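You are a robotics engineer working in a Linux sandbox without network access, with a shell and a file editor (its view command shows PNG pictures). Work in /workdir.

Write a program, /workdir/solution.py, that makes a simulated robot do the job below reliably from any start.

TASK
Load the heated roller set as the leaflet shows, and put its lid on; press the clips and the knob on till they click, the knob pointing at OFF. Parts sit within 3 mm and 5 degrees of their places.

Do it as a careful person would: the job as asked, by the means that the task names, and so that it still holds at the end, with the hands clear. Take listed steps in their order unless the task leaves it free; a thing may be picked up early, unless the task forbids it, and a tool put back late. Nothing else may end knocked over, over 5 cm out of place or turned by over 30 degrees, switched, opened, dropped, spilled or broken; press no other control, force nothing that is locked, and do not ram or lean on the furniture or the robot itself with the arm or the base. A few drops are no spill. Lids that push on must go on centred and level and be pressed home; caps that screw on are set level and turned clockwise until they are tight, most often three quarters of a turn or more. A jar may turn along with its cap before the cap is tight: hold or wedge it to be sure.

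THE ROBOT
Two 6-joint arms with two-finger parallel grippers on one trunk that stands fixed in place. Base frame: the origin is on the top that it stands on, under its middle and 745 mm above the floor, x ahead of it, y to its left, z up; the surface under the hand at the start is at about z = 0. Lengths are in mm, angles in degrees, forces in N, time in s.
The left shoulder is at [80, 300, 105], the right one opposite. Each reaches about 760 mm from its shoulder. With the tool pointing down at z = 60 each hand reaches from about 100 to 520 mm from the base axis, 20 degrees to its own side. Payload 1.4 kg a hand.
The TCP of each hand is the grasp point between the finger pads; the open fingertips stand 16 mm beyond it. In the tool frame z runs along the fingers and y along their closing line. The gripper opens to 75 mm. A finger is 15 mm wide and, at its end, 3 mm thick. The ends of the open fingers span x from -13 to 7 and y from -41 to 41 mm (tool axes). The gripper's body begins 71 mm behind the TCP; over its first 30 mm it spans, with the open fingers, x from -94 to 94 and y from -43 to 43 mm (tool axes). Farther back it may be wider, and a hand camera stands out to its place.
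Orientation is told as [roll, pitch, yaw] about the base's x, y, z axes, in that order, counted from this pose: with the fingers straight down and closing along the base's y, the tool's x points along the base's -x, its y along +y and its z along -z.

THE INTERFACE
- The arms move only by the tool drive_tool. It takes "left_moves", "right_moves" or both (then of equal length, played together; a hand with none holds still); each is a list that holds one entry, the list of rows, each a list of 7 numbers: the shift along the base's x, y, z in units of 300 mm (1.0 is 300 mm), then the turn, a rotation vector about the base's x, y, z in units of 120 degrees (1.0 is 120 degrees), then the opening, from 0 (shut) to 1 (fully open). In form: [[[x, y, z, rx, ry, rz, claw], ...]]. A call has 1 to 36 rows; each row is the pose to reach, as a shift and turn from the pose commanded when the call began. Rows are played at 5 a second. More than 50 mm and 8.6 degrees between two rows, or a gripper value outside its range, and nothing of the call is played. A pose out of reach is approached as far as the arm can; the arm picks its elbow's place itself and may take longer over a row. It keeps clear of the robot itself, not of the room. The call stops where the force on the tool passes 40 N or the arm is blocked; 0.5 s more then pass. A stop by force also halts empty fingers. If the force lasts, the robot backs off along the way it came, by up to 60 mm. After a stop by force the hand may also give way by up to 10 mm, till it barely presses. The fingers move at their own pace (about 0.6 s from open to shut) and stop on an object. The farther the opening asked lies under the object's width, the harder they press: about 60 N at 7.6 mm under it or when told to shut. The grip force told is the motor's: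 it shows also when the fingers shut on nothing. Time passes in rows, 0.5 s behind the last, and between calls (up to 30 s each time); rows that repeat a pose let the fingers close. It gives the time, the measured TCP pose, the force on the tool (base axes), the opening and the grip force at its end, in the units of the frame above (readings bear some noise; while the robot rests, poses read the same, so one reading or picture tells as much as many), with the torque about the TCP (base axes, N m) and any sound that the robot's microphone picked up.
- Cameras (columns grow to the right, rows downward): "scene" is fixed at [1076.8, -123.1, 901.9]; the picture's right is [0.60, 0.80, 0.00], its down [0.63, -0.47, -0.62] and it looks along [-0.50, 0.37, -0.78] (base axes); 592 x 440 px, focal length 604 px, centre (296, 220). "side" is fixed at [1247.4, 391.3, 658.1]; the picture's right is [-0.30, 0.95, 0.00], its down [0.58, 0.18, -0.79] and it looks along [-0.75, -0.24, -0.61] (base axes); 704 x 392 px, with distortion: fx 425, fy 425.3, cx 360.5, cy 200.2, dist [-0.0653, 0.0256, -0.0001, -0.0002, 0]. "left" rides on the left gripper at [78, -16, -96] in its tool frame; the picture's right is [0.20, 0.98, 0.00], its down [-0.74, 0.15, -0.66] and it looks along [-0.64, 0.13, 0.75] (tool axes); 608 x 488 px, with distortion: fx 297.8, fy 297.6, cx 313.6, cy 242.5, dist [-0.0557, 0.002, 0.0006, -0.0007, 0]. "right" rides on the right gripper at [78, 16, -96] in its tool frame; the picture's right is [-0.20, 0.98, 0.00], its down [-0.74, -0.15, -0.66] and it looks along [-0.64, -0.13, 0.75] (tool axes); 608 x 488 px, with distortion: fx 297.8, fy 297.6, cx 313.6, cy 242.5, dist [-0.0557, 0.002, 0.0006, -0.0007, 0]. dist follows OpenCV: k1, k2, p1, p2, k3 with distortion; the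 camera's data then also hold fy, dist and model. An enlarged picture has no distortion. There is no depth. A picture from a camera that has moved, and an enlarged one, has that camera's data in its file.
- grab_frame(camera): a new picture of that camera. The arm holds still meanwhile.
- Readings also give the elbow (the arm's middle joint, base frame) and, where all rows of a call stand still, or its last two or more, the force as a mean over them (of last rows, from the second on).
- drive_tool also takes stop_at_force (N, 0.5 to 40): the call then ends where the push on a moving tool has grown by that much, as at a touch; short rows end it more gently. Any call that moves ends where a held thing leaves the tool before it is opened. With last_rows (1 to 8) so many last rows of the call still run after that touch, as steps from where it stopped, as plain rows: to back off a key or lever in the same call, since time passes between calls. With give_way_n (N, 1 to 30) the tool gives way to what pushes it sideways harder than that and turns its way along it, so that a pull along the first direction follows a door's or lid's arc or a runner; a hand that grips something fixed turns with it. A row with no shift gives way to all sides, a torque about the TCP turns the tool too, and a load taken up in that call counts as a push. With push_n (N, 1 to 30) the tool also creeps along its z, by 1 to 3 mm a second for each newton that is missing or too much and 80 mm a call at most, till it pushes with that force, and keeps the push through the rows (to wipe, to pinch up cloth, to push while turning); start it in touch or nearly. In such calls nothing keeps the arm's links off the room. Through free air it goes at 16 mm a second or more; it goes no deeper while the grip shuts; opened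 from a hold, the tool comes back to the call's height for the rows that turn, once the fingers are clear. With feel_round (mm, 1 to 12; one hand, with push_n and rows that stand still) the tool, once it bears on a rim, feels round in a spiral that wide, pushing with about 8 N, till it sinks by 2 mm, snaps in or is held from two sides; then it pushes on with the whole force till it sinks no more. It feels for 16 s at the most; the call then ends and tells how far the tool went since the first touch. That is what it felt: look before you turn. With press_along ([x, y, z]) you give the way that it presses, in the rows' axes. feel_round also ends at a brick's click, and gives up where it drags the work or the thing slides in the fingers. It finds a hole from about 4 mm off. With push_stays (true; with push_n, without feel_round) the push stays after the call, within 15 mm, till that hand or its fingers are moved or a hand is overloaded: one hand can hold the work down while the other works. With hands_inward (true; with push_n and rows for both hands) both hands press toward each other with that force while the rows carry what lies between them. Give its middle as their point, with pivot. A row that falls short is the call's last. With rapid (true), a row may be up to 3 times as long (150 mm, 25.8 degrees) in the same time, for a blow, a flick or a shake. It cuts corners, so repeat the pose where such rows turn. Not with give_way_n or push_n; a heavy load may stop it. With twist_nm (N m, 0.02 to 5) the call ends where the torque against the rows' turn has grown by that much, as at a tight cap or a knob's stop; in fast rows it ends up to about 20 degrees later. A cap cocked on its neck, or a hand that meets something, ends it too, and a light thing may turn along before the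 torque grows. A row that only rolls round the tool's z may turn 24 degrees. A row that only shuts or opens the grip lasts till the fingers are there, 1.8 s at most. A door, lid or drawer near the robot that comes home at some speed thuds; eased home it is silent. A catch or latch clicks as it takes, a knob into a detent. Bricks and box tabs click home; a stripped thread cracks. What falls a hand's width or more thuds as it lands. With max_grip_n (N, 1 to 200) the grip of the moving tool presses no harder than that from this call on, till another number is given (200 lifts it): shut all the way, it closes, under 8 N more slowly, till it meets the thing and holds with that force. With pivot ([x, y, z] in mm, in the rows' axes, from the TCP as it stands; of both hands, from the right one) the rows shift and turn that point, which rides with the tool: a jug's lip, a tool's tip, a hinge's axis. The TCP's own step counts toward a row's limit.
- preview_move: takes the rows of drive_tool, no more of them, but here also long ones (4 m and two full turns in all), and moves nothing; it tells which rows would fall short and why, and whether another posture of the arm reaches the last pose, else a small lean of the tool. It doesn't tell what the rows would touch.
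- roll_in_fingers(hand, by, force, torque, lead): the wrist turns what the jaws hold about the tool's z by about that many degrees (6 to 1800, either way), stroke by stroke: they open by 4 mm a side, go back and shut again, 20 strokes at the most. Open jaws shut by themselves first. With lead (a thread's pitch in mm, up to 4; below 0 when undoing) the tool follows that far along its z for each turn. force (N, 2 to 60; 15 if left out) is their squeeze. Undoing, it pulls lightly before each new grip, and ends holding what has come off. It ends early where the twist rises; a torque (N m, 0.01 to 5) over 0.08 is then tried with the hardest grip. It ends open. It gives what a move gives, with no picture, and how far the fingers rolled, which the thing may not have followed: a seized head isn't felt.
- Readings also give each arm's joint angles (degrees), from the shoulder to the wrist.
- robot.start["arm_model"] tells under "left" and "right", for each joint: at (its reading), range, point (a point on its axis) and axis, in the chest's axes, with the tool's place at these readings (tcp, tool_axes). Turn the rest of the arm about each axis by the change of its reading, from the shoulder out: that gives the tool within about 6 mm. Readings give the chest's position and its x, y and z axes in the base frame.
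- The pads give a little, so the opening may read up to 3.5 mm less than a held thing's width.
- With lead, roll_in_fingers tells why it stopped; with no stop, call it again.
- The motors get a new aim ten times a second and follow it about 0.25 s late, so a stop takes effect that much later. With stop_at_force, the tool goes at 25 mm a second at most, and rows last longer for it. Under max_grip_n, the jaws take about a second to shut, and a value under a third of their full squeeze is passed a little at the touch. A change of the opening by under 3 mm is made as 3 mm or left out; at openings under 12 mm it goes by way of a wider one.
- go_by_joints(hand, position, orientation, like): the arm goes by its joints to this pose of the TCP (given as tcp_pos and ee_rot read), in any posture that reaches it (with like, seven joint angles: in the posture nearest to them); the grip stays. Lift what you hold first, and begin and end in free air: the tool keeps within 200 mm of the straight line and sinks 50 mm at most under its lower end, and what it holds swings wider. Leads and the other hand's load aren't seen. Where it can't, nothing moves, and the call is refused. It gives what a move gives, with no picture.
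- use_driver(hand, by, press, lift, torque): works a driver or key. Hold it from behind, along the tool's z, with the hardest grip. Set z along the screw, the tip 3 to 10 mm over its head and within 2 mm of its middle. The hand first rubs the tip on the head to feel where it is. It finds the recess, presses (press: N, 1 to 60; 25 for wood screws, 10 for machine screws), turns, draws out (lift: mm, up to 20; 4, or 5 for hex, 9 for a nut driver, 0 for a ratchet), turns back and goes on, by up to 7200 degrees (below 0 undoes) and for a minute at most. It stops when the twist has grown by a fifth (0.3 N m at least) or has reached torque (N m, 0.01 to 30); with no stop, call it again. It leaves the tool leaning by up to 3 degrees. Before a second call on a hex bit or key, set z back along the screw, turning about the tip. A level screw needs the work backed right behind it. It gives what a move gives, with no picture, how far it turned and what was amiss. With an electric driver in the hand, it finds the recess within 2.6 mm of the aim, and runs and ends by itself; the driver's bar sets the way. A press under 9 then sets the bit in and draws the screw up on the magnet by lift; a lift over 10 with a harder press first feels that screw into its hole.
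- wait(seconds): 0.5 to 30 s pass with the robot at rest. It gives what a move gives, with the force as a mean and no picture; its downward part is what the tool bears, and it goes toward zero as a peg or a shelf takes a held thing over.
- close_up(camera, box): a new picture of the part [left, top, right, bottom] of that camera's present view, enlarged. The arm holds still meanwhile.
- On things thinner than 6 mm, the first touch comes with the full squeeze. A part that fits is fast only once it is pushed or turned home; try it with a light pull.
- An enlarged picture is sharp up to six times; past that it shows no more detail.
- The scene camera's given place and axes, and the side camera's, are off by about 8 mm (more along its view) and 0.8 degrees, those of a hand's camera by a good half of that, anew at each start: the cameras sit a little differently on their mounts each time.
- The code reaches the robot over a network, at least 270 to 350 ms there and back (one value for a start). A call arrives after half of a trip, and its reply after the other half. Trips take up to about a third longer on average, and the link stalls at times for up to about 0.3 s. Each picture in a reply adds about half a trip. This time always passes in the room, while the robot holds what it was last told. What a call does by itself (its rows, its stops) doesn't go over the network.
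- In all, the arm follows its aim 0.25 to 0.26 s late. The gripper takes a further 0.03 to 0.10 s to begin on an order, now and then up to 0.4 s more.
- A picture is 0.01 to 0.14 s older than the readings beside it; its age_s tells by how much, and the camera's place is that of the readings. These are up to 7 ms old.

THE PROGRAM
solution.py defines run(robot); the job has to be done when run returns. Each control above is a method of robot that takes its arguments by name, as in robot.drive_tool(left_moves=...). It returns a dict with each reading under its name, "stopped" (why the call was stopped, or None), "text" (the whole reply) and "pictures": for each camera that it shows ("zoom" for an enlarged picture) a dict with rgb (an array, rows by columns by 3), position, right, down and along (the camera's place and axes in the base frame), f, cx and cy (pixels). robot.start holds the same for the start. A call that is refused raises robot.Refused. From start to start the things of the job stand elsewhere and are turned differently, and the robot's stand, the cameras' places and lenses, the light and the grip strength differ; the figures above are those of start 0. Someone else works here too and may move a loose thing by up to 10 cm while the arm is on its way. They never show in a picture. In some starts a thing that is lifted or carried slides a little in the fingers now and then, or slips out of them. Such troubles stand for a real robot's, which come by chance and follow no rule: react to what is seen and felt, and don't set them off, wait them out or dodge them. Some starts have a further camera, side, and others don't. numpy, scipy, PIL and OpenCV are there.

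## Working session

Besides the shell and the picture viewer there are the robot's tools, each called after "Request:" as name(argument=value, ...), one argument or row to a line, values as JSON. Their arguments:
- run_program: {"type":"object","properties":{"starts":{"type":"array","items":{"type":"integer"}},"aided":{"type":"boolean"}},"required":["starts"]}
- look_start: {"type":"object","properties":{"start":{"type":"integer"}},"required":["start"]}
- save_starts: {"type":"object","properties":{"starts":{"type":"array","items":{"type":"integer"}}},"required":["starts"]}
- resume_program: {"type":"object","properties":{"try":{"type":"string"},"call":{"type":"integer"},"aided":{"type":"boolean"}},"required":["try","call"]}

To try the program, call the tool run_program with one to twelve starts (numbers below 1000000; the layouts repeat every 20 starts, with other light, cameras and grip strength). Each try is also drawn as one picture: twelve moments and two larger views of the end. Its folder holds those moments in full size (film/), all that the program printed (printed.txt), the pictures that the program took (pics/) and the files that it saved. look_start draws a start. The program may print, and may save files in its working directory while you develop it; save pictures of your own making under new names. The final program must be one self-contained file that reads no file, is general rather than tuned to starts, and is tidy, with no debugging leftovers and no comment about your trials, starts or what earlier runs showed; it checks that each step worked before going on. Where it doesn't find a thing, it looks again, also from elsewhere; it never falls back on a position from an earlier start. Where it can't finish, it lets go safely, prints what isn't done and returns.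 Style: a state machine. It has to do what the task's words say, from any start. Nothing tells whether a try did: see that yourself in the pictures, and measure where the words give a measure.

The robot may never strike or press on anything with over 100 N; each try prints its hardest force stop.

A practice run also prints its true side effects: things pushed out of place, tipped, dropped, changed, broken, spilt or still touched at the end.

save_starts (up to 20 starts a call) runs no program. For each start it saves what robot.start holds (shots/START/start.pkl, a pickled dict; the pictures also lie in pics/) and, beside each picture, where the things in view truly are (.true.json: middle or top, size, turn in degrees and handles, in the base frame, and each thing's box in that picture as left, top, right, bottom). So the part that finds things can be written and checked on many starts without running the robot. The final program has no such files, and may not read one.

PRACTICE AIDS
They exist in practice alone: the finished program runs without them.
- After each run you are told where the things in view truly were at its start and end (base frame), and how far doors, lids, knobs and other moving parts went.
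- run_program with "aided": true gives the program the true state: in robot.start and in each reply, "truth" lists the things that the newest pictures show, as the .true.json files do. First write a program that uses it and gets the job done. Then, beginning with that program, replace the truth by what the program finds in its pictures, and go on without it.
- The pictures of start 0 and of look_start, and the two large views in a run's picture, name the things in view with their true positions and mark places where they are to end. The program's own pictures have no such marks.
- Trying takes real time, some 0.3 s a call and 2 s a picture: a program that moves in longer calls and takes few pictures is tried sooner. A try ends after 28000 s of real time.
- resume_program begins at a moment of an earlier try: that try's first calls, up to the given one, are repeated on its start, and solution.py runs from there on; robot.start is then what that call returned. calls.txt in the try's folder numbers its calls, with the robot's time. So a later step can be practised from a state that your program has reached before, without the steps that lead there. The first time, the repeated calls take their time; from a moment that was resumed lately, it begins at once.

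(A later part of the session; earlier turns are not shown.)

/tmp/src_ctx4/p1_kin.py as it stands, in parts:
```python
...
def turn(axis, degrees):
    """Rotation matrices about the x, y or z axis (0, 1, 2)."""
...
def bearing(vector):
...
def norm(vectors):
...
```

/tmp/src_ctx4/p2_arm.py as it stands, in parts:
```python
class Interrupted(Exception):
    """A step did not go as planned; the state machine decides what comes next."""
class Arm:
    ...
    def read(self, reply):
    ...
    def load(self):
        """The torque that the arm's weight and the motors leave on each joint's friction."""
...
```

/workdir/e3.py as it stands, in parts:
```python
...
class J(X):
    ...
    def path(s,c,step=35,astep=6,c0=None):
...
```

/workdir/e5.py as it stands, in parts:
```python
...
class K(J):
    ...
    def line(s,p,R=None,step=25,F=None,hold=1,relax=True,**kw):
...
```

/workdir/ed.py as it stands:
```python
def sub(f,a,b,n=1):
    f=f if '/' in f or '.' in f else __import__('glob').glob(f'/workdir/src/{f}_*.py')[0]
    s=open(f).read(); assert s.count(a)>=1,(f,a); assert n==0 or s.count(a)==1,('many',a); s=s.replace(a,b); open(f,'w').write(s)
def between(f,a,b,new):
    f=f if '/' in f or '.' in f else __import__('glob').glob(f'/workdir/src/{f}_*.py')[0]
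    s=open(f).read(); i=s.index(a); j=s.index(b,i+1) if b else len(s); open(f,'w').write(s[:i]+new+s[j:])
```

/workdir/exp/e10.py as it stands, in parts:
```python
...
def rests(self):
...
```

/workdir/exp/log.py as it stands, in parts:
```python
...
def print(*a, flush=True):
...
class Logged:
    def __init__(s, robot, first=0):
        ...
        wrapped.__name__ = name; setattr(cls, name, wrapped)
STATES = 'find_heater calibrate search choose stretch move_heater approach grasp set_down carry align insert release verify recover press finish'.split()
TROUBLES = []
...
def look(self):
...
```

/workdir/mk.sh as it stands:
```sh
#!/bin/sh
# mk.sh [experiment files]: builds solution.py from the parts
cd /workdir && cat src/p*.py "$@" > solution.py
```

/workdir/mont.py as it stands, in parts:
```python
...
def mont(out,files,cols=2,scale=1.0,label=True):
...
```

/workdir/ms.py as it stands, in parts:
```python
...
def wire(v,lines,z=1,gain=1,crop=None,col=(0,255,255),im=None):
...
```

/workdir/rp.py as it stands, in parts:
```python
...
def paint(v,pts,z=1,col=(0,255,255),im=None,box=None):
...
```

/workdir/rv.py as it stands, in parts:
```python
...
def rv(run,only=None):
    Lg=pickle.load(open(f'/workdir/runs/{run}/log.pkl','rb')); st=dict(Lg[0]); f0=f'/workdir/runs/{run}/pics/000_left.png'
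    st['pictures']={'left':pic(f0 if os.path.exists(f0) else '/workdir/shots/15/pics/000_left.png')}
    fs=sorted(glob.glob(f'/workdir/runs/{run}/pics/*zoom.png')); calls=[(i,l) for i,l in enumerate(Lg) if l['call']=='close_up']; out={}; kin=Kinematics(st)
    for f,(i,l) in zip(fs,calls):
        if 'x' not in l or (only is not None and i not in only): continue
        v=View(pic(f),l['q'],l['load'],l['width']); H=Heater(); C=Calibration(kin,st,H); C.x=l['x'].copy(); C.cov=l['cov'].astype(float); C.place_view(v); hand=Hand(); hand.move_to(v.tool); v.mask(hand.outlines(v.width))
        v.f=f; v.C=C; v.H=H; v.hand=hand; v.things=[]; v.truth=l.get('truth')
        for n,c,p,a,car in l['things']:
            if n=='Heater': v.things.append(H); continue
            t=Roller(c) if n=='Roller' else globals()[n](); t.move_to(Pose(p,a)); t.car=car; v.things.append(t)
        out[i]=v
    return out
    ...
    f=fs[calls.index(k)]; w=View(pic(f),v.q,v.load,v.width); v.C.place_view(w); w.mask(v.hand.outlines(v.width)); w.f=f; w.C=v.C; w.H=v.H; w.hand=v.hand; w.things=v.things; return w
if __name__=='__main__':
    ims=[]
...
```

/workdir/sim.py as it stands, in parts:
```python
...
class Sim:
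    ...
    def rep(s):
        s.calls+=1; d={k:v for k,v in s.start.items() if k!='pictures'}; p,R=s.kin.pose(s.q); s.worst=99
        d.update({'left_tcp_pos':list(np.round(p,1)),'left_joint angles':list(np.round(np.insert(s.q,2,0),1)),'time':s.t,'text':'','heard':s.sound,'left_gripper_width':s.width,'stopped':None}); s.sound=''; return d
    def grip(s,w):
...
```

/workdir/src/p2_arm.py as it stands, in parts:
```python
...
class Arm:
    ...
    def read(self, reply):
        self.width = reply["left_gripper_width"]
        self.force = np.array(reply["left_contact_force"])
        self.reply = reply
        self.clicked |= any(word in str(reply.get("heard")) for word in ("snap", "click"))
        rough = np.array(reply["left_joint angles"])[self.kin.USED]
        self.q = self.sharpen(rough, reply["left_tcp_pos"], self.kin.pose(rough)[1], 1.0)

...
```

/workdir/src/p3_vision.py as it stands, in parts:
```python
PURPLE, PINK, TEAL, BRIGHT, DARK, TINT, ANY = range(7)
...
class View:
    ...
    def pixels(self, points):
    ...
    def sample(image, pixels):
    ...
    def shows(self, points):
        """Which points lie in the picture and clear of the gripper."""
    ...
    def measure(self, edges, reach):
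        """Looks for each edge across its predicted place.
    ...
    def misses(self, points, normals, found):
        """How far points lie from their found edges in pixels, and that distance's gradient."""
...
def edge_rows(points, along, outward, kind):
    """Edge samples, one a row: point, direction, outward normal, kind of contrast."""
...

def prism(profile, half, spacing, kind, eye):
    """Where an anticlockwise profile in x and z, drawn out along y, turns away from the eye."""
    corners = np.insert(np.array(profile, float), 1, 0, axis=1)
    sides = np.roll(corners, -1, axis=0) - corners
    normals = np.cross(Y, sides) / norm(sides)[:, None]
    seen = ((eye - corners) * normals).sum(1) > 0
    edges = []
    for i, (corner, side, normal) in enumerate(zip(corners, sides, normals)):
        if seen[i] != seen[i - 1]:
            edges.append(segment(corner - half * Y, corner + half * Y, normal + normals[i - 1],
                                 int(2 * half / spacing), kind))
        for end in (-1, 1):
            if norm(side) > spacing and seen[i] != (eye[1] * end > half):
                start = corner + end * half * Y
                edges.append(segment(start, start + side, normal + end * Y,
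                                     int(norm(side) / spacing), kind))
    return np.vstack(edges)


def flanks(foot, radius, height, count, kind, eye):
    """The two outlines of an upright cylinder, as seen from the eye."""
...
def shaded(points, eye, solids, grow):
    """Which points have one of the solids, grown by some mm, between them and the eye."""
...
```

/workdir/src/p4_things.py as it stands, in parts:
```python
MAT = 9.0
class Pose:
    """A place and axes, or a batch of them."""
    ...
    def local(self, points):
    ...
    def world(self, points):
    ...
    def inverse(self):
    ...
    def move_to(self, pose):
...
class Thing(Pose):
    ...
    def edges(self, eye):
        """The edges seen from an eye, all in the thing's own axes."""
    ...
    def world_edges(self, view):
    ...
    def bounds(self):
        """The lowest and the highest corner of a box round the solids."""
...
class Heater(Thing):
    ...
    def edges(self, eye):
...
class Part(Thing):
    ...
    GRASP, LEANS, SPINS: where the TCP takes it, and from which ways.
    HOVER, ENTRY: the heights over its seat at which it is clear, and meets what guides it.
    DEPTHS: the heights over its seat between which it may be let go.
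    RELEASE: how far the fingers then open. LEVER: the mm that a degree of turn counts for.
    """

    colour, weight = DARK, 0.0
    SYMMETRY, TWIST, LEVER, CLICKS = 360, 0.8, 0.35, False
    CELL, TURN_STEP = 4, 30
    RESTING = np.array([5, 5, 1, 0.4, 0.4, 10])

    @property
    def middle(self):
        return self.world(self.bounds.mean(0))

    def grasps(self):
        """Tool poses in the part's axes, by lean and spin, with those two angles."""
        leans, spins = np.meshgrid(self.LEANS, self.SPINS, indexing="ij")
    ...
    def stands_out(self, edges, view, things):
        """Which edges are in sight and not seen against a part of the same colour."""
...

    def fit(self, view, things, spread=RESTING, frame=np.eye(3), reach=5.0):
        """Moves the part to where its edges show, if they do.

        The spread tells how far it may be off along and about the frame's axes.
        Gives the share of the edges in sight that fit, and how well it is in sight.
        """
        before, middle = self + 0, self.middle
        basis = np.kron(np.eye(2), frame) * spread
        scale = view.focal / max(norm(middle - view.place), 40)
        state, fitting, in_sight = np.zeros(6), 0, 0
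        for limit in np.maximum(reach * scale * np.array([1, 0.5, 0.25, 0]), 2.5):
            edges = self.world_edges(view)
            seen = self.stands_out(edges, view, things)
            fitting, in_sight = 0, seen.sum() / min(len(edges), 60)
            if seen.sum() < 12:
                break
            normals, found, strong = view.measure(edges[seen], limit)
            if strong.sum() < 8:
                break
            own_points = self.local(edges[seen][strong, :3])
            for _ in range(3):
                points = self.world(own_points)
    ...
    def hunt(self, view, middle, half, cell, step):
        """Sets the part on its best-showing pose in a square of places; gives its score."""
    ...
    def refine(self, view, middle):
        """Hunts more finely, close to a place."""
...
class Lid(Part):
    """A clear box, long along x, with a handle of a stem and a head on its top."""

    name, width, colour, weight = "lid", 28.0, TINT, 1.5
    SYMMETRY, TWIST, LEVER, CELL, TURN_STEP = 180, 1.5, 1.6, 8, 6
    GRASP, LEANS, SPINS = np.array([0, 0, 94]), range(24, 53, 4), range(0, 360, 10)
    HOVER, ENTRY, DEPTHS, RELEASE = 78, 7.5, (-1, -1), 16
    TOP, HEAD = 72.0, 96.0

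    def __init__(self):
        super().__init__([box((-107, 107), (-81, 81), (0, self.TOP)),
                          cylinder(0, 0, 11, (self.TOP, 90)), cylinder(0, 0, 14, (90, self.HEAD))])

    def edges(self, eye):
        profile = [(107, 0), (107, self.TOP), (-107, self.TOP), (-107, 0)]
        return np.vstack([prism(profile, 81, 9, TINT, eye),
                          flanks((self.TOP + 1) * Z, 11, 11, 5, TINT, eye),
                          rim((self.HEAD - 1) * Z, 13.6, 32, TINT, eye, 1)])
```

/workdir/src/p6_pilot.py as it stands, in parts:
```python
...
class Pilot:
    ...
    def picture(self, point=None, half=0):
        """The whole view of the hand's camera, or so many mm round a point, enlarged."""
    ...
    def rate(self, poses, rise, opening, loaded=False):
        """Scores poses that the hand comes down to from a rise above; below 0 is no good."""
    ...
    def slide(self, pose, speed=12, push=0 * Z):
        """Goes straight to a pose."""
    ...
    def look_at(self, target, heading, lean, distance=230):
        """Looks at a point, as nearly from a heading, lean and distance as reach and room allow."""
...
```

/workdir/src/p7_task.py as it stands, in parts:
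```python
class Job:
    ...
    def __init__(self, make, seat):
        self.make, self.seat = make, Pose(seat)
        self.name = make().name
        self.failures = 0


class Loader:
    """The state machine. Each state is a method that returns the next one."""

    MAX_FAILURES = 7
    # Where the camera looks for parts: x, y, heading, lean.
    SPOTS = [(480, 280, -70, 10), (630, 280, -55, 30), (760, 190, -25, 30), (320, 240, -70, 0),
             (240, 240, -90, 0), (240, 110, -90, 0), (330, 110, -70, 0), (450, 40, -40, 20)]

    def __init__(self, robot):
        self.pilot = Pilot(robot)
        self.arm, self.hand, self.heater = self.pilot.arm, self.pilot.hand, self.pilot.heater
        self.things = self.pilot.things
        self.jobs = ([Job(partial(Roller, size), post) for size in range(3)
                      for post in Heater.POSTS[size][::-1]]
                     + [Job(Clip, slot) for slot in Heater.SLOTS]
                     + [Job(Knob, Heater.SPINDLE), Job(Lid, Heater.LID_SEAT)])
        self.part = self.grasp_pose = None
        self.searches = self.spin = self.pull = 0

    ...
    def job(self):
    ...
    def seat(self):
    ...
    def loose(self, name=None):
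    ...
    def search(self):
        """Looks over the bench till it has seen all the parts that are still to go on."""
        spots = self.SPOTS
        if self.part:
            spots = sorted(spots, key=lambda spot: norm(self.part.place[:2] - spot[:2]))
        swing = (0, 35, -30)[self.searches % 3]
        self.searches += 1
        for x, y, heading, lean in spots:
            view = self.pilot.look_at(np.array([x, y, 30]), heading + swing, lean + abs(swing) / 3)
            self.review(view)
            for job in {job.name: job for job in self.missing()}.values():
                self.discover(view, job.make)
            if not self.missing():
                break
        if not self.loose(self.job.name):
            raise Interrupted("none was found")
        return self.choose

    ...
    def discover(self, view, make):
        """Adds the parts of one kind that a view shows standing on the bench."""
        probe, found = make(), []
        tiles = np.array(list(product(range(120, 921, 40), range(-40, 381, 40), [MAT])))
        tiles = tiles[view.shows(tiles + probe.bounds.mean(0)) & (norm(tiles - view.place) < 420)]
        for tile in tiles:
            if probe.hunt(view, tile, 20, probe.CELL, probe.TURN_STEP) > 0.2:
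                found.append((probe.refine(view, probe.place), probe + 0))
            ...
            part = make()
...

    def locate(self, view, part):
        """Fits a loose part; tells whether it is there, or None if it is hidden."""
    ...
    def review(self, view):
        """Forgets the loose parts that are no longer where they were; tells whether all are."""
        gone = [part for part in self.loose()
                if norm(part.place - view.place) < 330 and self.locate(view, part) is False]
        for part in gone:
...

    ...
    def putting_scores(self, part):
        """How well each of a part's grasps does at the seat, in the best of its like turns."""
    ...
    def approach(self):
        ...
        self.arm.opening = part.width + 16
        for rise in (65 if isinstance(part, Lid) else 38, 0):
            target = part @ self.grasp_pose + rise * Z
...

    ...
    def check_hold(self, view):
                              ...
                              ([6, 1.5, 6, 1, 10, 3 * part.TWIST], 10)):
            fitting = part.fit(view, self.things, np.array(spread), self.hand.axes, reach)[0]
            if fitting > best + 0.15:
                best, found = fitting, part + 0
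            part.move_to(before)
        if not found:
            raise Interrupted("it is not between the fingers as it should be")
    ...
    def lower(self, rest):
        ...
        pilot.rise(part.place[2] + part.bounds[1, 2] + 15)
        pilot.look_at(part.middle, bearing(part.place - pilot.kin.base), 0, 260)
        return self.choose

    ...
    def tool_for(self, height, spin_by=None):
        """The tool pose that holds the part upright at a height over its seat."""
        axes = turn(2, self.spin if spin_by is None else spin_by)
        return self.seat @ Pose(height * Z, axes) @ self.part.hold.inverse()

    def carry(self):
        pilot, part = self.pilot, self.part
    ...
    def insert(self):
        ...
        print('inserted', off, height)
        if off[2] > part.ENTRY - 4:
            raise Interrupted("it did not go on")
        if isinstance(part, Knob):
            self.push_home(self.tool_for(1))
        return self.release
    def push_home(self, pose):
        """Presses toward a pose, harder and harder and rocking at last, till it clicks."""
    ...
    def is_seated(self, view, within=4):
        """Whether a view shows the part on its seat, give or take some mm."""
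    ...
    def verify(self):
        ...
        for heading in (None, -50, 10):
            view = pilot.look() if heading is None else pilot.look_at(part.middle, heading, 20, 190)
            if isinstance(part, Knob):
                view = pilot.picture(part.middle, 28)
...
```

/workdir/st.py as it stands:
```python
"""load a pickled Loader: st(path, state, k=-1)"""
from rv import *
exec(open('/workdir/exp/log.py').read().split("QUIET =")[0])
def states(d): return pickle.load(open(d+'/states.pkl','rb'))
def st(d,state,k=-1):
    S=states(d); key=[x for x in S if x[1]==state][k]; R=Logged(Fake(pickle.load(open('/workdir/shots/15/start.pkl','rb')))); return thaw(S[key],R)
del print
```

View /workdir/v/a.png

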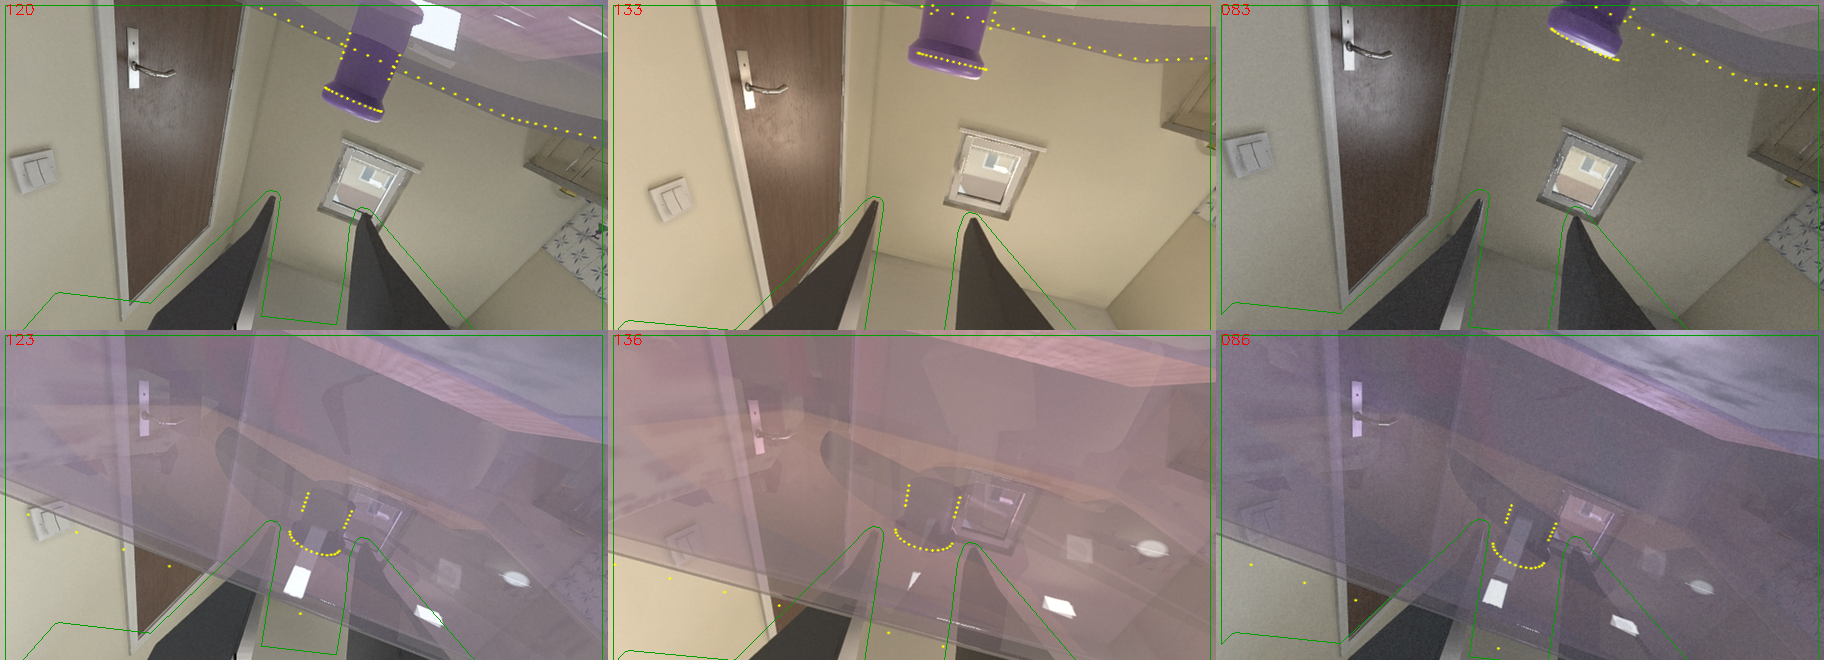

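```bash
cd /workdir && cat > /tmp/t2.py <<'E'
import sys; sys.path.insert(0,'/workdir')
from st import *
ims=[]
for s in (22,25):
    d=f'024_start{s}'; k=[k for k,n in states('/workdir/runs/'+d) if n=='grasp'][-1]; v=rv(d,[k-2])[k-2]; lid=[t for t in v.things if isinstance(t,Lid)][0]
    Lg=pickle.load(open(f'/workdir/runs/{d}/log.pkl','rb')); print([l.get('left_gripper_width') for l in Lg[k:k+6]], lid.place, v.place, [np.round(l.get('left_contact_force',0),1) for l in Lg[k+1:k+7]])
    # plane through the knob axis facing the camera
    c=lid.place; n=(c-v.place)*[1,1,0]; n/=norm(n); a=np.cross(Z,n); u,w=np.meshgrid(np.linspace(-20,20,601),np.linspace(104,64,601)); P=c+u[...,None]*a+w[...,None]*Z
    im=np.clip(255*(v.sample(v.rgb,v.pixels(P))[:,:,::-1]/255)**.6,0,255).astype(np.uint8).copy()
    for g in range(0,601,75): cv2.line(im,(g,0),(g,600),(0,255,255),1); cv2.line(im,(0,g),(600,g),(0,255,255),1); cv2.putText(im,str(104-g//15),(2,g-2),0,.4,(0,0,255),1)
    ims.append(im)
mont('/workdir/v/a.png',ims,2)
L=st('/workdir/runs/024_start26','set_down',0); part=L.part; rests=L.rests()+-17*Z
print(L.pilot.rate(rests @ part.hold.inverse() + 14 * Z, 30, part.width + 16, loaded=True)); put=L.putting_scores(part); print(put.round())
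E
python3 /tmp/t2.py
```

```text
[None, 43.7, 26.3, 26.3, 26.3] [829.8 164.1   6.4] [694.  160.9  94.6] [array([ 9.3, -1.3, -1.7]), array([ 6.7, -2.2,  0.3]), array([13.1, -3.1, -2.8]), array([10.9, -2.1, -1.1])]
[None, 43.5, 43.5, 43.5, 24.5, 24.5] [828.3 168.5   6.7] [703.8 174.5 102.4] [array([16.5, -2.6, -0.4]), array([ 5.7, -0.5, -0.4]), array([-0.5,  1.4, -2.9]), array([ 7. , -0.5, -0.3]), array([-2.4, -0.4, -3.4]), array([ 7.8, -1.3, -0.2])]
[  39.5 -100. ]
[[-100. -100. -100. -100. -100. -100. -100. -100. -100. -100. -100. -100. -100. -100. -100. -100. -100. -100. -100. -100. -100. -100. -100. -100. -100. -100. -100. -100. -100. -100. -100. -100.
  -100. -100. -100. -100.]
 [-100. -100. -100. -100. -100. -100. -100. -100. -100. -100. -100. -100. -100. -100. -100. -100. -100. -100. -100. -100. -100. -100. -100. -100. -100. -100. -100. -100. -100. -100. -100. -100.
  -100. -100. -100. -100.]
 [-100. -100. -100. -100. -100. -100. -100. -100. -100. -100. -100. -100. -100. -100. -100. -100. -100. -100. -100. -100. -100. -100. -100. -100. -100. -100. -100. -100. -100. -100. -100. -100.
  -100. -100. -100. -100.]
 [-100. -100. -100. -100. -100. -100. -100. -100. -100. -100. -100. -100. -100. -100. -100. -100. -100. -100. -100. -100. -100. -100. -100. -100. -100. -100. -100. -100. -100. -100. -100. -100.
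  -100. -100. -100. -100.]
 [-100. -100. -100. -100. -100. -100. -100. -100. -100. -100. -100. -100. -100. -100. -100. -100. -100. -100. -100. -100. -100. -100. -100. -100. -100. -100. -100. -100. -100. -100. -100. -100.
  -100. -100. -100. -100.]
 [  48. -100. -100. -100. -100. -100. -100. -100. -100. -100. -100. -100. -100. -100.   47.   50.   52.   51.   48. -100. -100. -100. -100. -100. -100. -100. -100. -100. -100. -100. -100. -100.
    47.   50.   52.   51.]
 [  51.   50.   42. -100. -100. -100. -100. -100. -100. -100. -100. -100. -100.   48.   51.   51.   52.   51.   51.   50.   42. -100. -100. -100. -100. -100. -100. -100. -100. -100. -100.   48.
    51.   51.   52.   51.]
 [  51.   50.   49. -100. -100. -100. -100. -100. -100. -100. -100. -100.   46.   50.   50.   51.   52.   51.   51.   50.   49. -100. -100. -100. -100. -100. -100. -100. -100. -100.   46.   50.
    50.   51.   52.   51.]]
```

View /workdir/v/a.png

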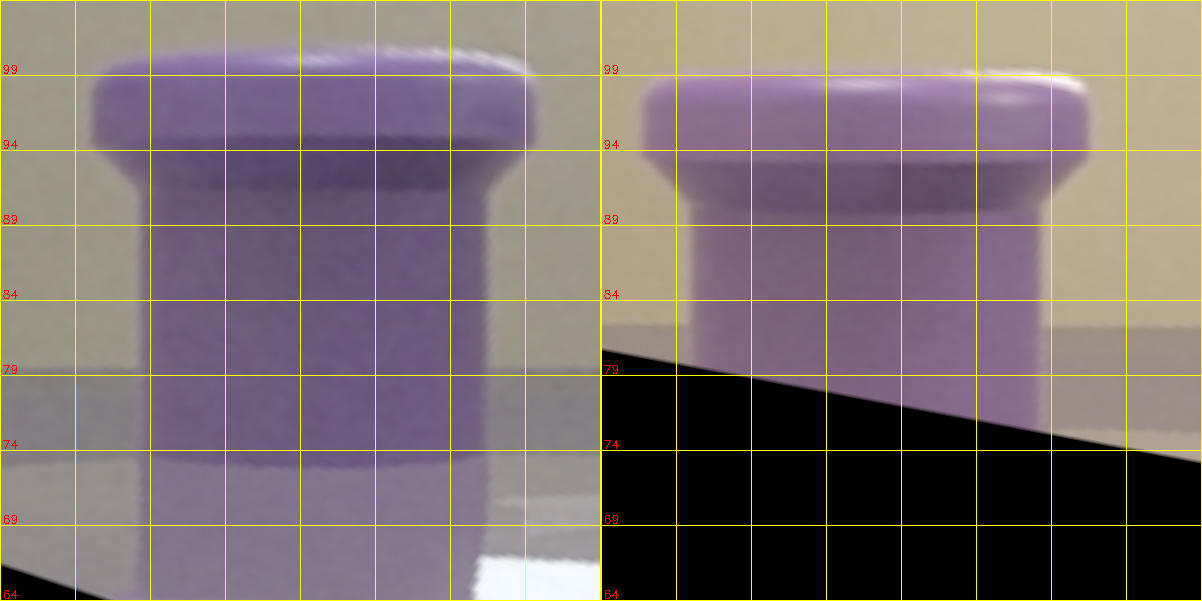

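```bash
cd /workdir && python3 - <<'E'
from ed import *
sub('p3','def prism(profile','''def dome(middle, core, rounding, count, kind, eye):
    """The upper outline of a level disc whose edge is rounded."""
    sight = (middle - eye) / norm(middle - eye)
    side = np.cross(Z, sight) / norm(np.cross(Z, sight))
    angles = np.radians(np.linspace(-10, 190, count))[:, None]
    outward = np.cos(angles) * side + np.sin(angles) * np.cross(sight, side)
    points = middle + core * outward * [1, 1, 0] / norm(outward[:, :2])[:, None]
    return edge_rows(points + rounding * outward, np.cross(sight, outward), outward, kind)


def prism(profile''')
between('p4','''        return np.vstack([prism(profile, 81, 9, TINT, eye),''',None,'''        edges = [flanks((self.TOP + 3) * Z, 11, 12, 6, TINT, eye),
                 dome((self.HEAD - 2.5) * Z, 11.5, 2.5, 20, TINT, eye)]
        if abs(eye[2] - self.TOP) > 0.2 * norm(eye[:2]):
            edges.append(prism(profile, 81, 9, TINT, eye))
        return np.vstack(edges)
''')
sub('p4','range(24, 53, 4), range(0, 360, 10)','range(36, 69, 4), range(0, 360, 5)')
E
cat >> rv.py <<'E'
def passes(v,part,z=1,gain=1.3,crop=None):
    im=wire(v,[],z,gain); e=part.world_edges(v); e=e[part.stands_out(e,v,v.things)]
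    if len(e):
        n,f,s=v.measure(e,2.5); m,g=v.misses(e[:,:3],n,f); ok=abs(m)<.7+.4*norm(g)
        for sel,c in ((s&ok,(0,255,0)),(s&~ok,(0,255,255)),(~s,(0,0,255))): paint(v,e[sel,:3],z,c,im)
    return im if crop is None else im[int(crop[1]*z):int(crop[3]*z),int(crop[0]*z):int(crop[2]*z)]
E
python3 - <<'E'
s=open('/workdir/rv.py').read(); a=s.index("if __name__"); b=s.index("def passes"); open('/workdir/rv.py','w').write(s[:a]+s[b:]+s[a:b])
E
cat > /tmp/t2.py <<'E'
import sys; sys.path.insert(0,'/workdir')
from st import *
ims=[]
for s,k in ((20,20),(21,8),(23,20),(24,20),(27,8),(22,93)):
    d=f'024_start{s}'; v=rv(d,[k])[k]; lid=Lid(); lid.move_to(v.H@Pose([275+33*(s==22),40,9],turn(2,90))); t=lid+0; v.things=[v.H]
    sc=lid.hunt(v,lid.place,16,8,6); lid.refine(v,lid.place); r=lid.fit(v,v.things,reach=6); print(s,sc,r,t.local(lid.place))
    u=v.pixels(lid.middle); u=np.clip(u,[120,70],[488,400]); ims.append(passes(v,lid,2.4,crop=(u[0]-120,u[1]-70,u[0]+120,u[1]+70)))
mont('/workdir/v/a.png',[i[:335,:575] for i in ims],3)
for s in (22,25,26):
    d=f'024_start{s}'; k=[k for k,n in states('/workdir/runs/'+d) if n=='grasp'][-1]; v=rv(d,[k-2])[k-2]; lid=[t for t in v.things if isinstance(t,Lid)][0]
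    print(s,lid.fit(v,v.things,np.array([6,6,3,.3,.3,.3]),reach=8),lid.place)
E
python3 /tmp/t2.py
```

```text
20 0.3715746789849968 (0.36904761904761907, 1.4) [-11.4 -18.8   0. ]
21 0.003162841268476768 (0, 0.34375) [-13.  25.   0.]
23 0.3767145708776437 (0.6867469879518072, 1.3833333333333333) [ 1.   0.3 -0.1]
24 0.4097932877162328 (0.47674418604651164, 1.4333333333333333) [-11.9 -18.4   0. ]
27 0.14584243018180132 (0, 0.15625) [-0.1  7.   0. ]
22 0.23062927872479821 (0.9090909090909091, 0.9166666666666666) [ 8.9 -7.5 -3.8]
22 (1.0, 1.0) [824.5 164.3   9.2]
25 (1.0, 0.9375) [822.2 166.    9.3]
26 (0.925, 0.6666666666666666) [821.3 148.6   8.2]
```

View /workdir/v/a.png

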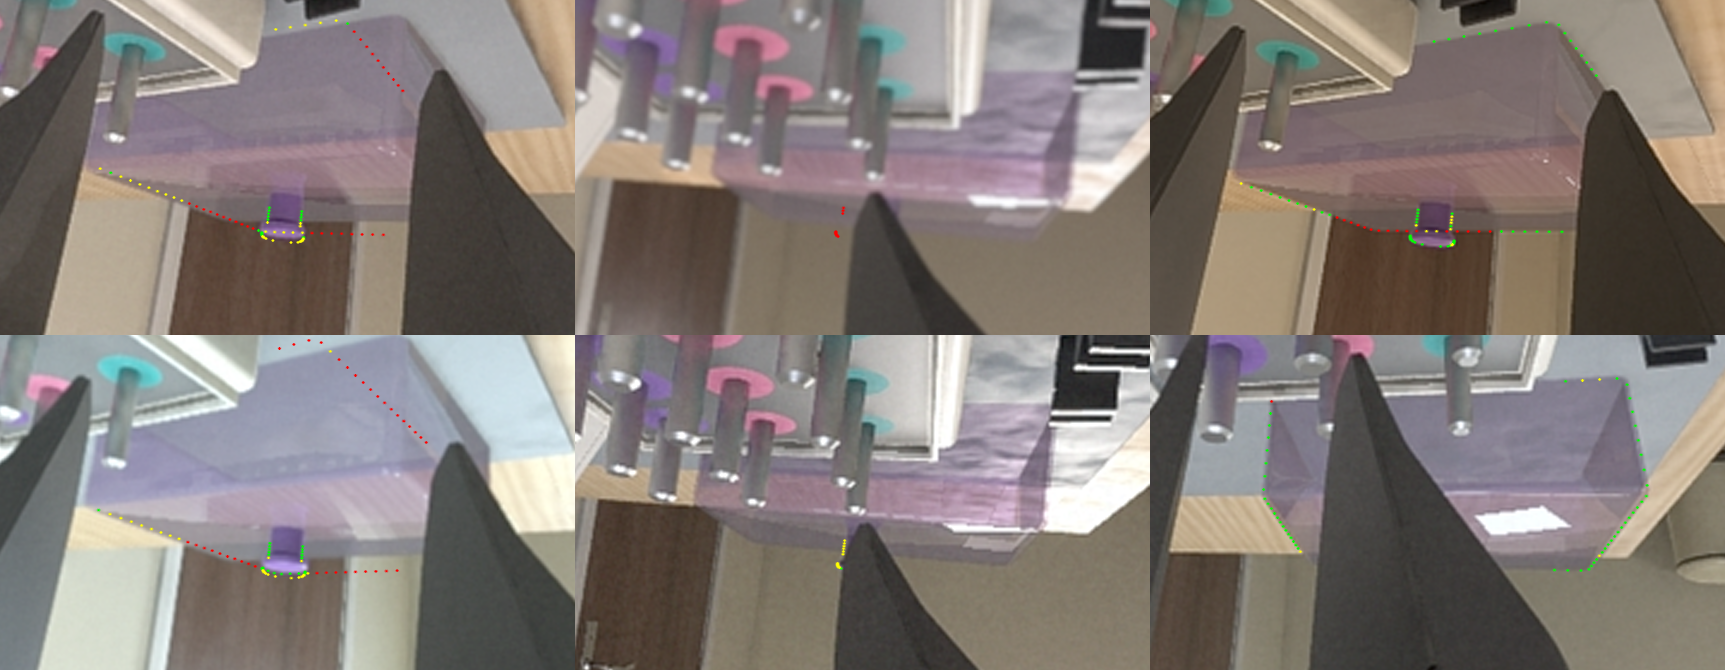

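```bash
cd /workdir && grep -h "seated" runs/016_start19/printed.txt | head -14; python3 - <<'E'
from ed import *
sub('p4','range(36, 69, 4), range(0, 360, 5)','range(36, 61, 4), range(0, 360, 5)')
sub('p4','''        edges = [flanks((self.TOP + 3) * Z, 11, 12, 6, TINT, eye),
                 dome((self.HEAD - 2.5) * Z, 11.5, 2.5, 20, TINT, eye)]
        if abs(eye[2] - self.TOP) > 0.2 * norm(eye[:2]):
            edges.append(prism(profile, 81, 9, TINT, eye))
        return np.vstack(edges)
''','''        edges = np.vstack([flanks((self.TOP + 3) * Z, 11, 12, 6, TINT, eye),
                           dome((self.HEAD - 2.5) * Z, 11.5, 2.5, 20, TINT, eye)])
        if eye[2] - self.TOP > 0.2 * norm(eye[:2]):
            return np.vstack([edges, prism(profile, 81, 9, TINT, eye)])
        return edges[~shaded(edges[:, :3], eye, self.solids[:1], 0.5)]
''')
sub('p4','    TOP, HEAD = 72.0, 96.0\n','    TOP, HEAD, RANGE, RESTING = 72.0, 96.0, 560, np.array([6, 6, 2, 0.4, 0.4, 4])\n')
sub('p4','    CELL, TURN_STEP = 4, 30\n','    RANGE, CELL, TURN_STEP = 420, 4, 30\n')
sub('p4','def fit(self, view, things, spread=RESTING,','def fit(self, view, things, spread=None,')
sub('p4','basis = np.kron(np.eye(2), frame) * spread','basis = np.kron(np.eye(2), frame) * (self.RESTING if spread is None else spread)')
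sub('p4','seen.sum() / min(len(edges), 60)','seen.sum() / np.clip(len(edges), 30, 60)')
between('p7','    # Where the camera looks','    def __init__(self, robot)','''    # Where the camera looks for parts: x, y, heading, lean, distance.
    SPOTS = [(480, 280, -70, 10, 230), (630, 280, -55, 30, 230), (800, 180, -20, 32, 440),
             (320, 240, -70, 0, 230), (240, 240, -90, 0, 230), (240, 110, -90, 0, 230),
             (330, 110, -70, 0, 230), (450, 40, -40, 20, 230)]

''')
sub('p7','''        for x, y, heading, lean in spots:
            view = self.pilot.look_at(np.array([x, y, 30]), heading + swing, lean + abs(swing) / 3)
''','''        for x, y, heading, lean, distance in spots:
            view = self.pilot.look_at(np.array([x, y, 30]), heading + swing, lean + abs(swing) / 3,
                                      distance)
''')
sub('p7','''        tiles = tiles[view.shows(tiles + probe.bounds.mean(0)) & (norm(tiles - view.place) < 420)]
        for tile in tiles:
''','''        reach = min(probe.RANGE, 4 * (view.place[2] - MAT - probe.bounds[1, 2]))
        near = norm(tiles - view.place) < reach
        for tile in tiles[near & view.shows(tiles + probe.bounds.mean(0))]:
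''')
sub('p7','''        gone = [part for part in self.loose()
                if norm(part.place - view.place) < 330 and self.locate(view, part) is False]''','''        gone = [part for part in self.loose() if norm(part.place - view.place) < part.RANGE - 90
                and self.locate(view, part) is False]''')
sub('p7','for rise in (65 if isinstance(part, Lid) else 38, 0):','for rise in (52 if self.grasp_pose.axes[2, 2] > -0.4 else 38, 0):')
sub('p7','''        pilot.look_at(part.middle, bearing(part.place - pilot.kin.base), 0, 260)
''','''        self.review(pilot.look_at(part.middle, bearing(part.place - pilot.kin.base), 0, 280))
''')
sub('p7','        self.failures = 0\n','        self.failures = self.misses = 0\n')
sub('p7','''        axes = turn(2, self.spin if spin_by is None else spin_by)
        return self.seat @ Pose(height * Z, axes) @ self.part.hold.inverse()
''','''        axes = turn(2, self.spin if spin_by is None else spin_by)
        aside = 1.1 * np.sqrt(self.job.misses % 9) * turn(2, 137.5 * self.job.misses) @ X
        return self.seat @ Pose(aside + height * Z, axes) @ self.part.hold.inverse()
''')
sub('p7','''        """The tool pose that holds the part upright at a height over its seat."""''','''        """The tool pose that holds the part upright at a height over its seat.

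        After each miss it lies a little farther aside, on a spiral.
        """''')
sub('p7','''        if off[2] > part.ENTRY - 4:
            raise Interrupted("it did not go on")
''','''        if off[2] > part.ENTRY - 3:
            self.job.misses += 1
            pilot.slide(self.tool_for(part.HOVER))
            if self.job.misses % 4 == 0:
                raise Interrupted("it did not go on")
            return self.align
''')
sub('p7','self.push_home(self.tool_for(1))','self.push_home(self.hand + (1 - off[2]) * Z)')
sub('p7','''            view = pilot.look() if heading is None else pilot.look_at(part.middle, heading, 20, 190)
''','''            if heading is None and isinstance(part, Lid):
                heading = -20
            view = pilot.look() if heading is None else pilot.look_at(part.middle, heading, 20, 150 + 2 * part.bounds[1, 0])
''')
sub('p4','HOVER, ENTRY, DEPTHS, RELEASE = 78, 7.5, (-1, -1), 16','HOVER, ENTRY, DEPTHS, RELEASE = 76, 7.5, (-2, -2), 16')
E
cat > exp/e11.py <<'E'

_verify = Loader.verify
def verify(self):
    if isinstance(self.part, Lid):
        self.is_seated(self.pilot.look()); self.is_seated(self.pilot.picture(self.part.world(85 * Z), 30))
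        for h, l in ((-70, 20), (30, 20)): self.is_seated(self.pilot.look_at(self.part.middle, h, l, 300))
    return _verify(self)
Loader.verify = verify
E
for s in 15 7; do SKIP=16 timeout 100 python3 sim.py $s exp/log.py exp/e11.py > /tmp/o$s.txt & done; wait; tail -n +12 /tmp/o7.txt | grep -v "^\[" | cut -c1-110; tail -3 /tmp/o15.txt
```

```text
  look #20 due seen 85.0 1.0 2.3 at [576.9 307.8 129.5] lean 30 heading -40
  look #22  seen 44.0 1.0 0.5 at [546.6 227.5 220. ] lean 40 heading -20
  look #24  seen 63.0 1.0 1.6 at [428.5 258.8  68.1] lean 12 heading -108
  look #26   13.0 0.0 0.0 at [427.5 259.4  29.9] lean 12 heading -108
   SIM grasp knob [-125.  145.    9.] side -0.7 lean 12 heading -107
  look #30 due seen 74.0 1.0 1.0 at [432.1 189.8 110.2] lean 12 heading -70
    fit knob [433.6 187.2  89.3] 1.00 0.57 moved [ 0.7 -0.5 -0.3]
    fit knob [433.6 187.1  89.2] 1.00 0.57 moved [ 0.7 -0.6 -0.4]
  look #33  seen 61.0 1.0 0.8 at [433.3 186.4  93.1] lean 11 heading -70
    fit knob [434.8 183.9  72.2] 1.00 0.57 moved [ 0.1 -0.1  0.1]
    fit knob [434.8 183.8  72.2] 1.00 0.57 moved [ 0.1 -0.1  0.1]
inserted [ 2.1 -0.5  2.3] 1.0
pushed 12 [-0.1  0.1 -0.2] [ 0.5 -0.2  0.7] False
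SOUND 39 snap
pushed 22 [-0.1  0.1 -0.2] [ 0.5 -0.2  0.6] True
   SIM released knob off [2.1 0.2 2.4] tilt 0.4 yaw -0.8 t 69
   SIM touch knob [433.  184.   52.5] -2.4 call 41
  look #43  seen 61.0 1.0 0.2 at [436.  185.8 102.9] lean 12 heading -66
    fit knob [433.9 183.9  52.1] 1.00 1.00 moved [ 0.2 -0.6 -0.4]
seated knob 1.0 1.0 [ 0.2 -0.6 -0.4] [-0.6 -0.7  1. ]
stretch 36 86 -8 1 1 -25.566199899347783 [10.3 77.4 23.9 -6.2 90.2  9.8]
  look #46 due seen 102.0 1.0 0.5 at [512.9 111.8 136.5] lean 26 heading -0
   SIM grasp medium roller [-40.    0.   51.2] side -0.9 lean 26 heading -0
   SIM released medium roller off [0. 0. 0.] tilt 0.0 yaw 0.0 t 94
  look #57 due seen 77.0 1.0 0.2 at [503.9 118.6 155.7] lean 23 heading -26
stretch 0 86 -8 1 1 -21.467240458917253 [10.3 77.5 23.7 -6.1 90.2  9.8]
  look #59   0.0 0.0 0.0 at [802.8 157.6 157.3] lean 86 heading -11
  look #61   0.0 0.0 0.0 at [811.5 154.2 106.3] lean 86 heading -10
   SIM grasp lid [310.3  39.6   9. ] side 0.5 lean 86 heading -10
   SIM released lid off [ 0.4 -5.5 59.4] tilt 0.2 yaw 88.8 t 125
  look #71   6.0 0.0 0.0 at [434.4 130.4 270.2] lean 39 heading -22
  look #73   0.0 0.0 0.0 at [555.4 107.  246. ] lean 60 heading 19
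  look #75   0.0 0.0 0.0 at [554.6 106.7 207.3] lean 60 heading 19
   SIM grasp lid [ 38.4  -5.5 113.2] side 0.0 lean 60 heading 19
  look #79   0.0 0.0 0.0 at [530.7 182.2 239.8] lean 60 heading -71
    fit lid [532.1 182.  146.2] 0.00 0.25 moved [0. 0. 0.]
    fit lid [532.1 182.  146.2] 0.00 0.25 moved [0. 0. 0.]
lid: it is not between the fingers as it should be
  look #82   0.0 0.0 0.0 at [529.9 183.  238.1] lean 60 heading -71
    fit lid [530.3 183.2 144.5] 0.00 0.25 moved [0. 0. 0.]
    fit lid [530.3 183.2 144.5] 0.00 0.25 moved [0. 0. 0.]
lid: it is not between the fingers as it should be
  look #85   0.0 0.0 0.0 at [529.9 183.  238.1] lean 60 heading -71
    fit lid [530.3 183.2 144.5] 0.00 0.25 moved [0. 0. 0.]
    fit lid [530.3 183.2 144.5] 0.00 0.25 moved [0. 0. 0.]
lid: it is not between the fingers as it should be
  look #88   0.0 0.0 0.0 at [529.9 183.  238.1] lean 60 heading -71
    fit lid [530.3 183.2 144.5] 0.00 0.25 moved [0. 0. 0.]
    fit lid [530.3 183.2 144.5] 0.00 0.25 moved [0. 0. 0.]
lid: it is not between the fingers as it should be
  look #91   0.0 0.0 0.0 at [529.9 183.  238.1] lean 60 heading -71
    fit lid [530.3 183.2 144.5] 0.00 0.25 moved [0. 0. 0.]
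    fit lid [530.3 183.2 144.5] 0.00 0.25 moved [0. 0. 0.]
lid: it is not between the fingers as it should be
  look #94   0.0 0.0 0.0 at [529.9 183.  238.1] lean 60 heading -71
    fit lid [530.3 183.2 144.5] 0.00 0.25 moved [0. 0. 0.]
    fit lid [530.3 183.2 144.5] 0.00 0.25 moved [0. 0. 0.]
lid: it is not between the fingers as it should be
  look #97   0.0 0.0 0.0 at [529.9 183.  238.1] lean 60 heading -71
    fit lid [530.3 183.2 144.5] 0.00 0.25 moved [0. 0. 0.]
    fit lid [530.3 183.2 144.5] 0.00 0.25 moved [0. 0. 0.]
lid: it is not between the fingers as it should be
t 176.64999999999992 troubles ['lid: it is not between the fingers ', 'lid: it is not between the fingers ', '
sim time 177 pics 33 calls 97 cpu 14
lid: it is not between the fingers as it should be
t 176.8499999999999 troubles ['lid: it is not between the fingers ', 'lid: it is not between the fingers ', 'lid: it is not between the fingers ', 'lid: it is not between the fingers ', 'lid: it is not between the fingers ', 'lid: it is not between the fingers ', 'lid: it is not between the fingers ']
sim time 177 pics 33 calls 97 cpu 16
```

```bash
cd /workdir && python3 - <<'E'
from ed import *
sub('p7','''            fitting = part.fit(view, self.things, np.array(spread), self.hand.axes, reach)[0]
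            if fitting > best + 0.15:
                best, found = fitting, part + 0
            part.move_to(before)
''','''            fitting, in_sight = part.fit(view, self.things, np.array(spread), self.hand.axes, reach)
            if fitting > best + 0.15:
                best, found = fitting, part + 0
            part.move_to(before)
        if not found and isinstance(part, Lid) and in_sight < 0.7:
            return
''')
E
for s in 15 7; do SKIP=17 timeout 100 python3 sim.py $s exp/log.py exp/e11.py > /tmp/o$s.txt & done; wait; tail -n 22 /tmp/o7.txt | grep -v "^\[" | cut -c1-110; tail -2 /tmp/o15.txt;  for s in 3 4; do timeout 400 python3 sim.py $s exp/log.py exp/e11.py > /tmp/o$s.txt & done; wait; grep -hE "touch|troubles|sim time" /tmp/o3.txt /tmp/o4.txt
```

```text
inserted [ 0.6  0.2 -2.4] -2.0
   SIM released lid off [ 1.2  0.3 -2.4] tilt 0.1 yaw -0.2 t 165
  look #86   0.0 0.0 0.0 at [556.4 111.5 201.9] lean 60 heading -70
    fit lid [554.6 111.3  51.6] 0.99 1.17 moved [-0.4 -0.2  0.4]
seated lid 0.99 1.17 [-0.4 -0.2  0.4] [ 0.3  0.2 -0. ]
    fit lid [554.7 111.2  51.6] 1.00 0.82 moved [-0.2 -0.3  0.4]
seated lid 1.0 0.82 [-0.2 -0.3  0.4] [ 0.4  0.1 -0.1]
  look #89   0.0 0.0 0.0 at [484.4 147.4 220.3] lean 28 heading -39
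    fit lid [554.4 112.8  52.5] 0.93 1.58 moved [-0.6  1.3  1.3]
seated lid 0.93 1.58 [-0.6  1.3  1.3] [0.8 0.2 0. ]
  look #91   0.0 0.0 0.0 at [469.3  70.5 210.2] lean 36 heading 15
    fit lid [554.4 109.9  52.6] 0.96 1.60 moved [-0.5 -1.6  1.4]
seated lid 0.96 1.6 [-0.5 -1.6  1.4] [-0.7  0.2  0.2]
  look #93   0.0 0.0 0.0 at [375.6 141.7 265.9] lean 36 heading -21
    fit lid [554.9 111.3  51.5] 0.94 1.82 moved [-0.1 -0.2  0.3]
seated lid 0.94 1.82 [-0.1 -0.2  0.3] [0.  0.1 0.1]
t 185.35000000000002 troubles ['lid: the fingers did not close on i', 'lid: the fingers did not close on i']
sim time 185 pics 32 calls 94 cpu 16
t 151.25 troubles []
sim time 151 pics 26 calls 78 cpu 17
   SIM touch clip [432.3  50.   51.2] -2.0 call 255
t 781.4000000000009 troubles []
sim time 781 pics 132 calls 431 cpu 39
   SIM touch clip [437.6  40.9  51.2] -1.6 call 257
   SIM touch clip [437.6  40.9  51.2] -1.9 call 263
   SIM touch clip [436.4  74.9  51.2] -2.3 call 283
   SIM touch clip [435.2 108.9  51.2] -1.3 call 326
t 791.550000000001 troubles []
sim time 792 pics 133 calls 437 cpu 39
```

```bash
cd /workdir && ./mk.sh exp/log.py exp/e11.py && cp -r src /tmp/src_025
```

```text
(no output)
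```

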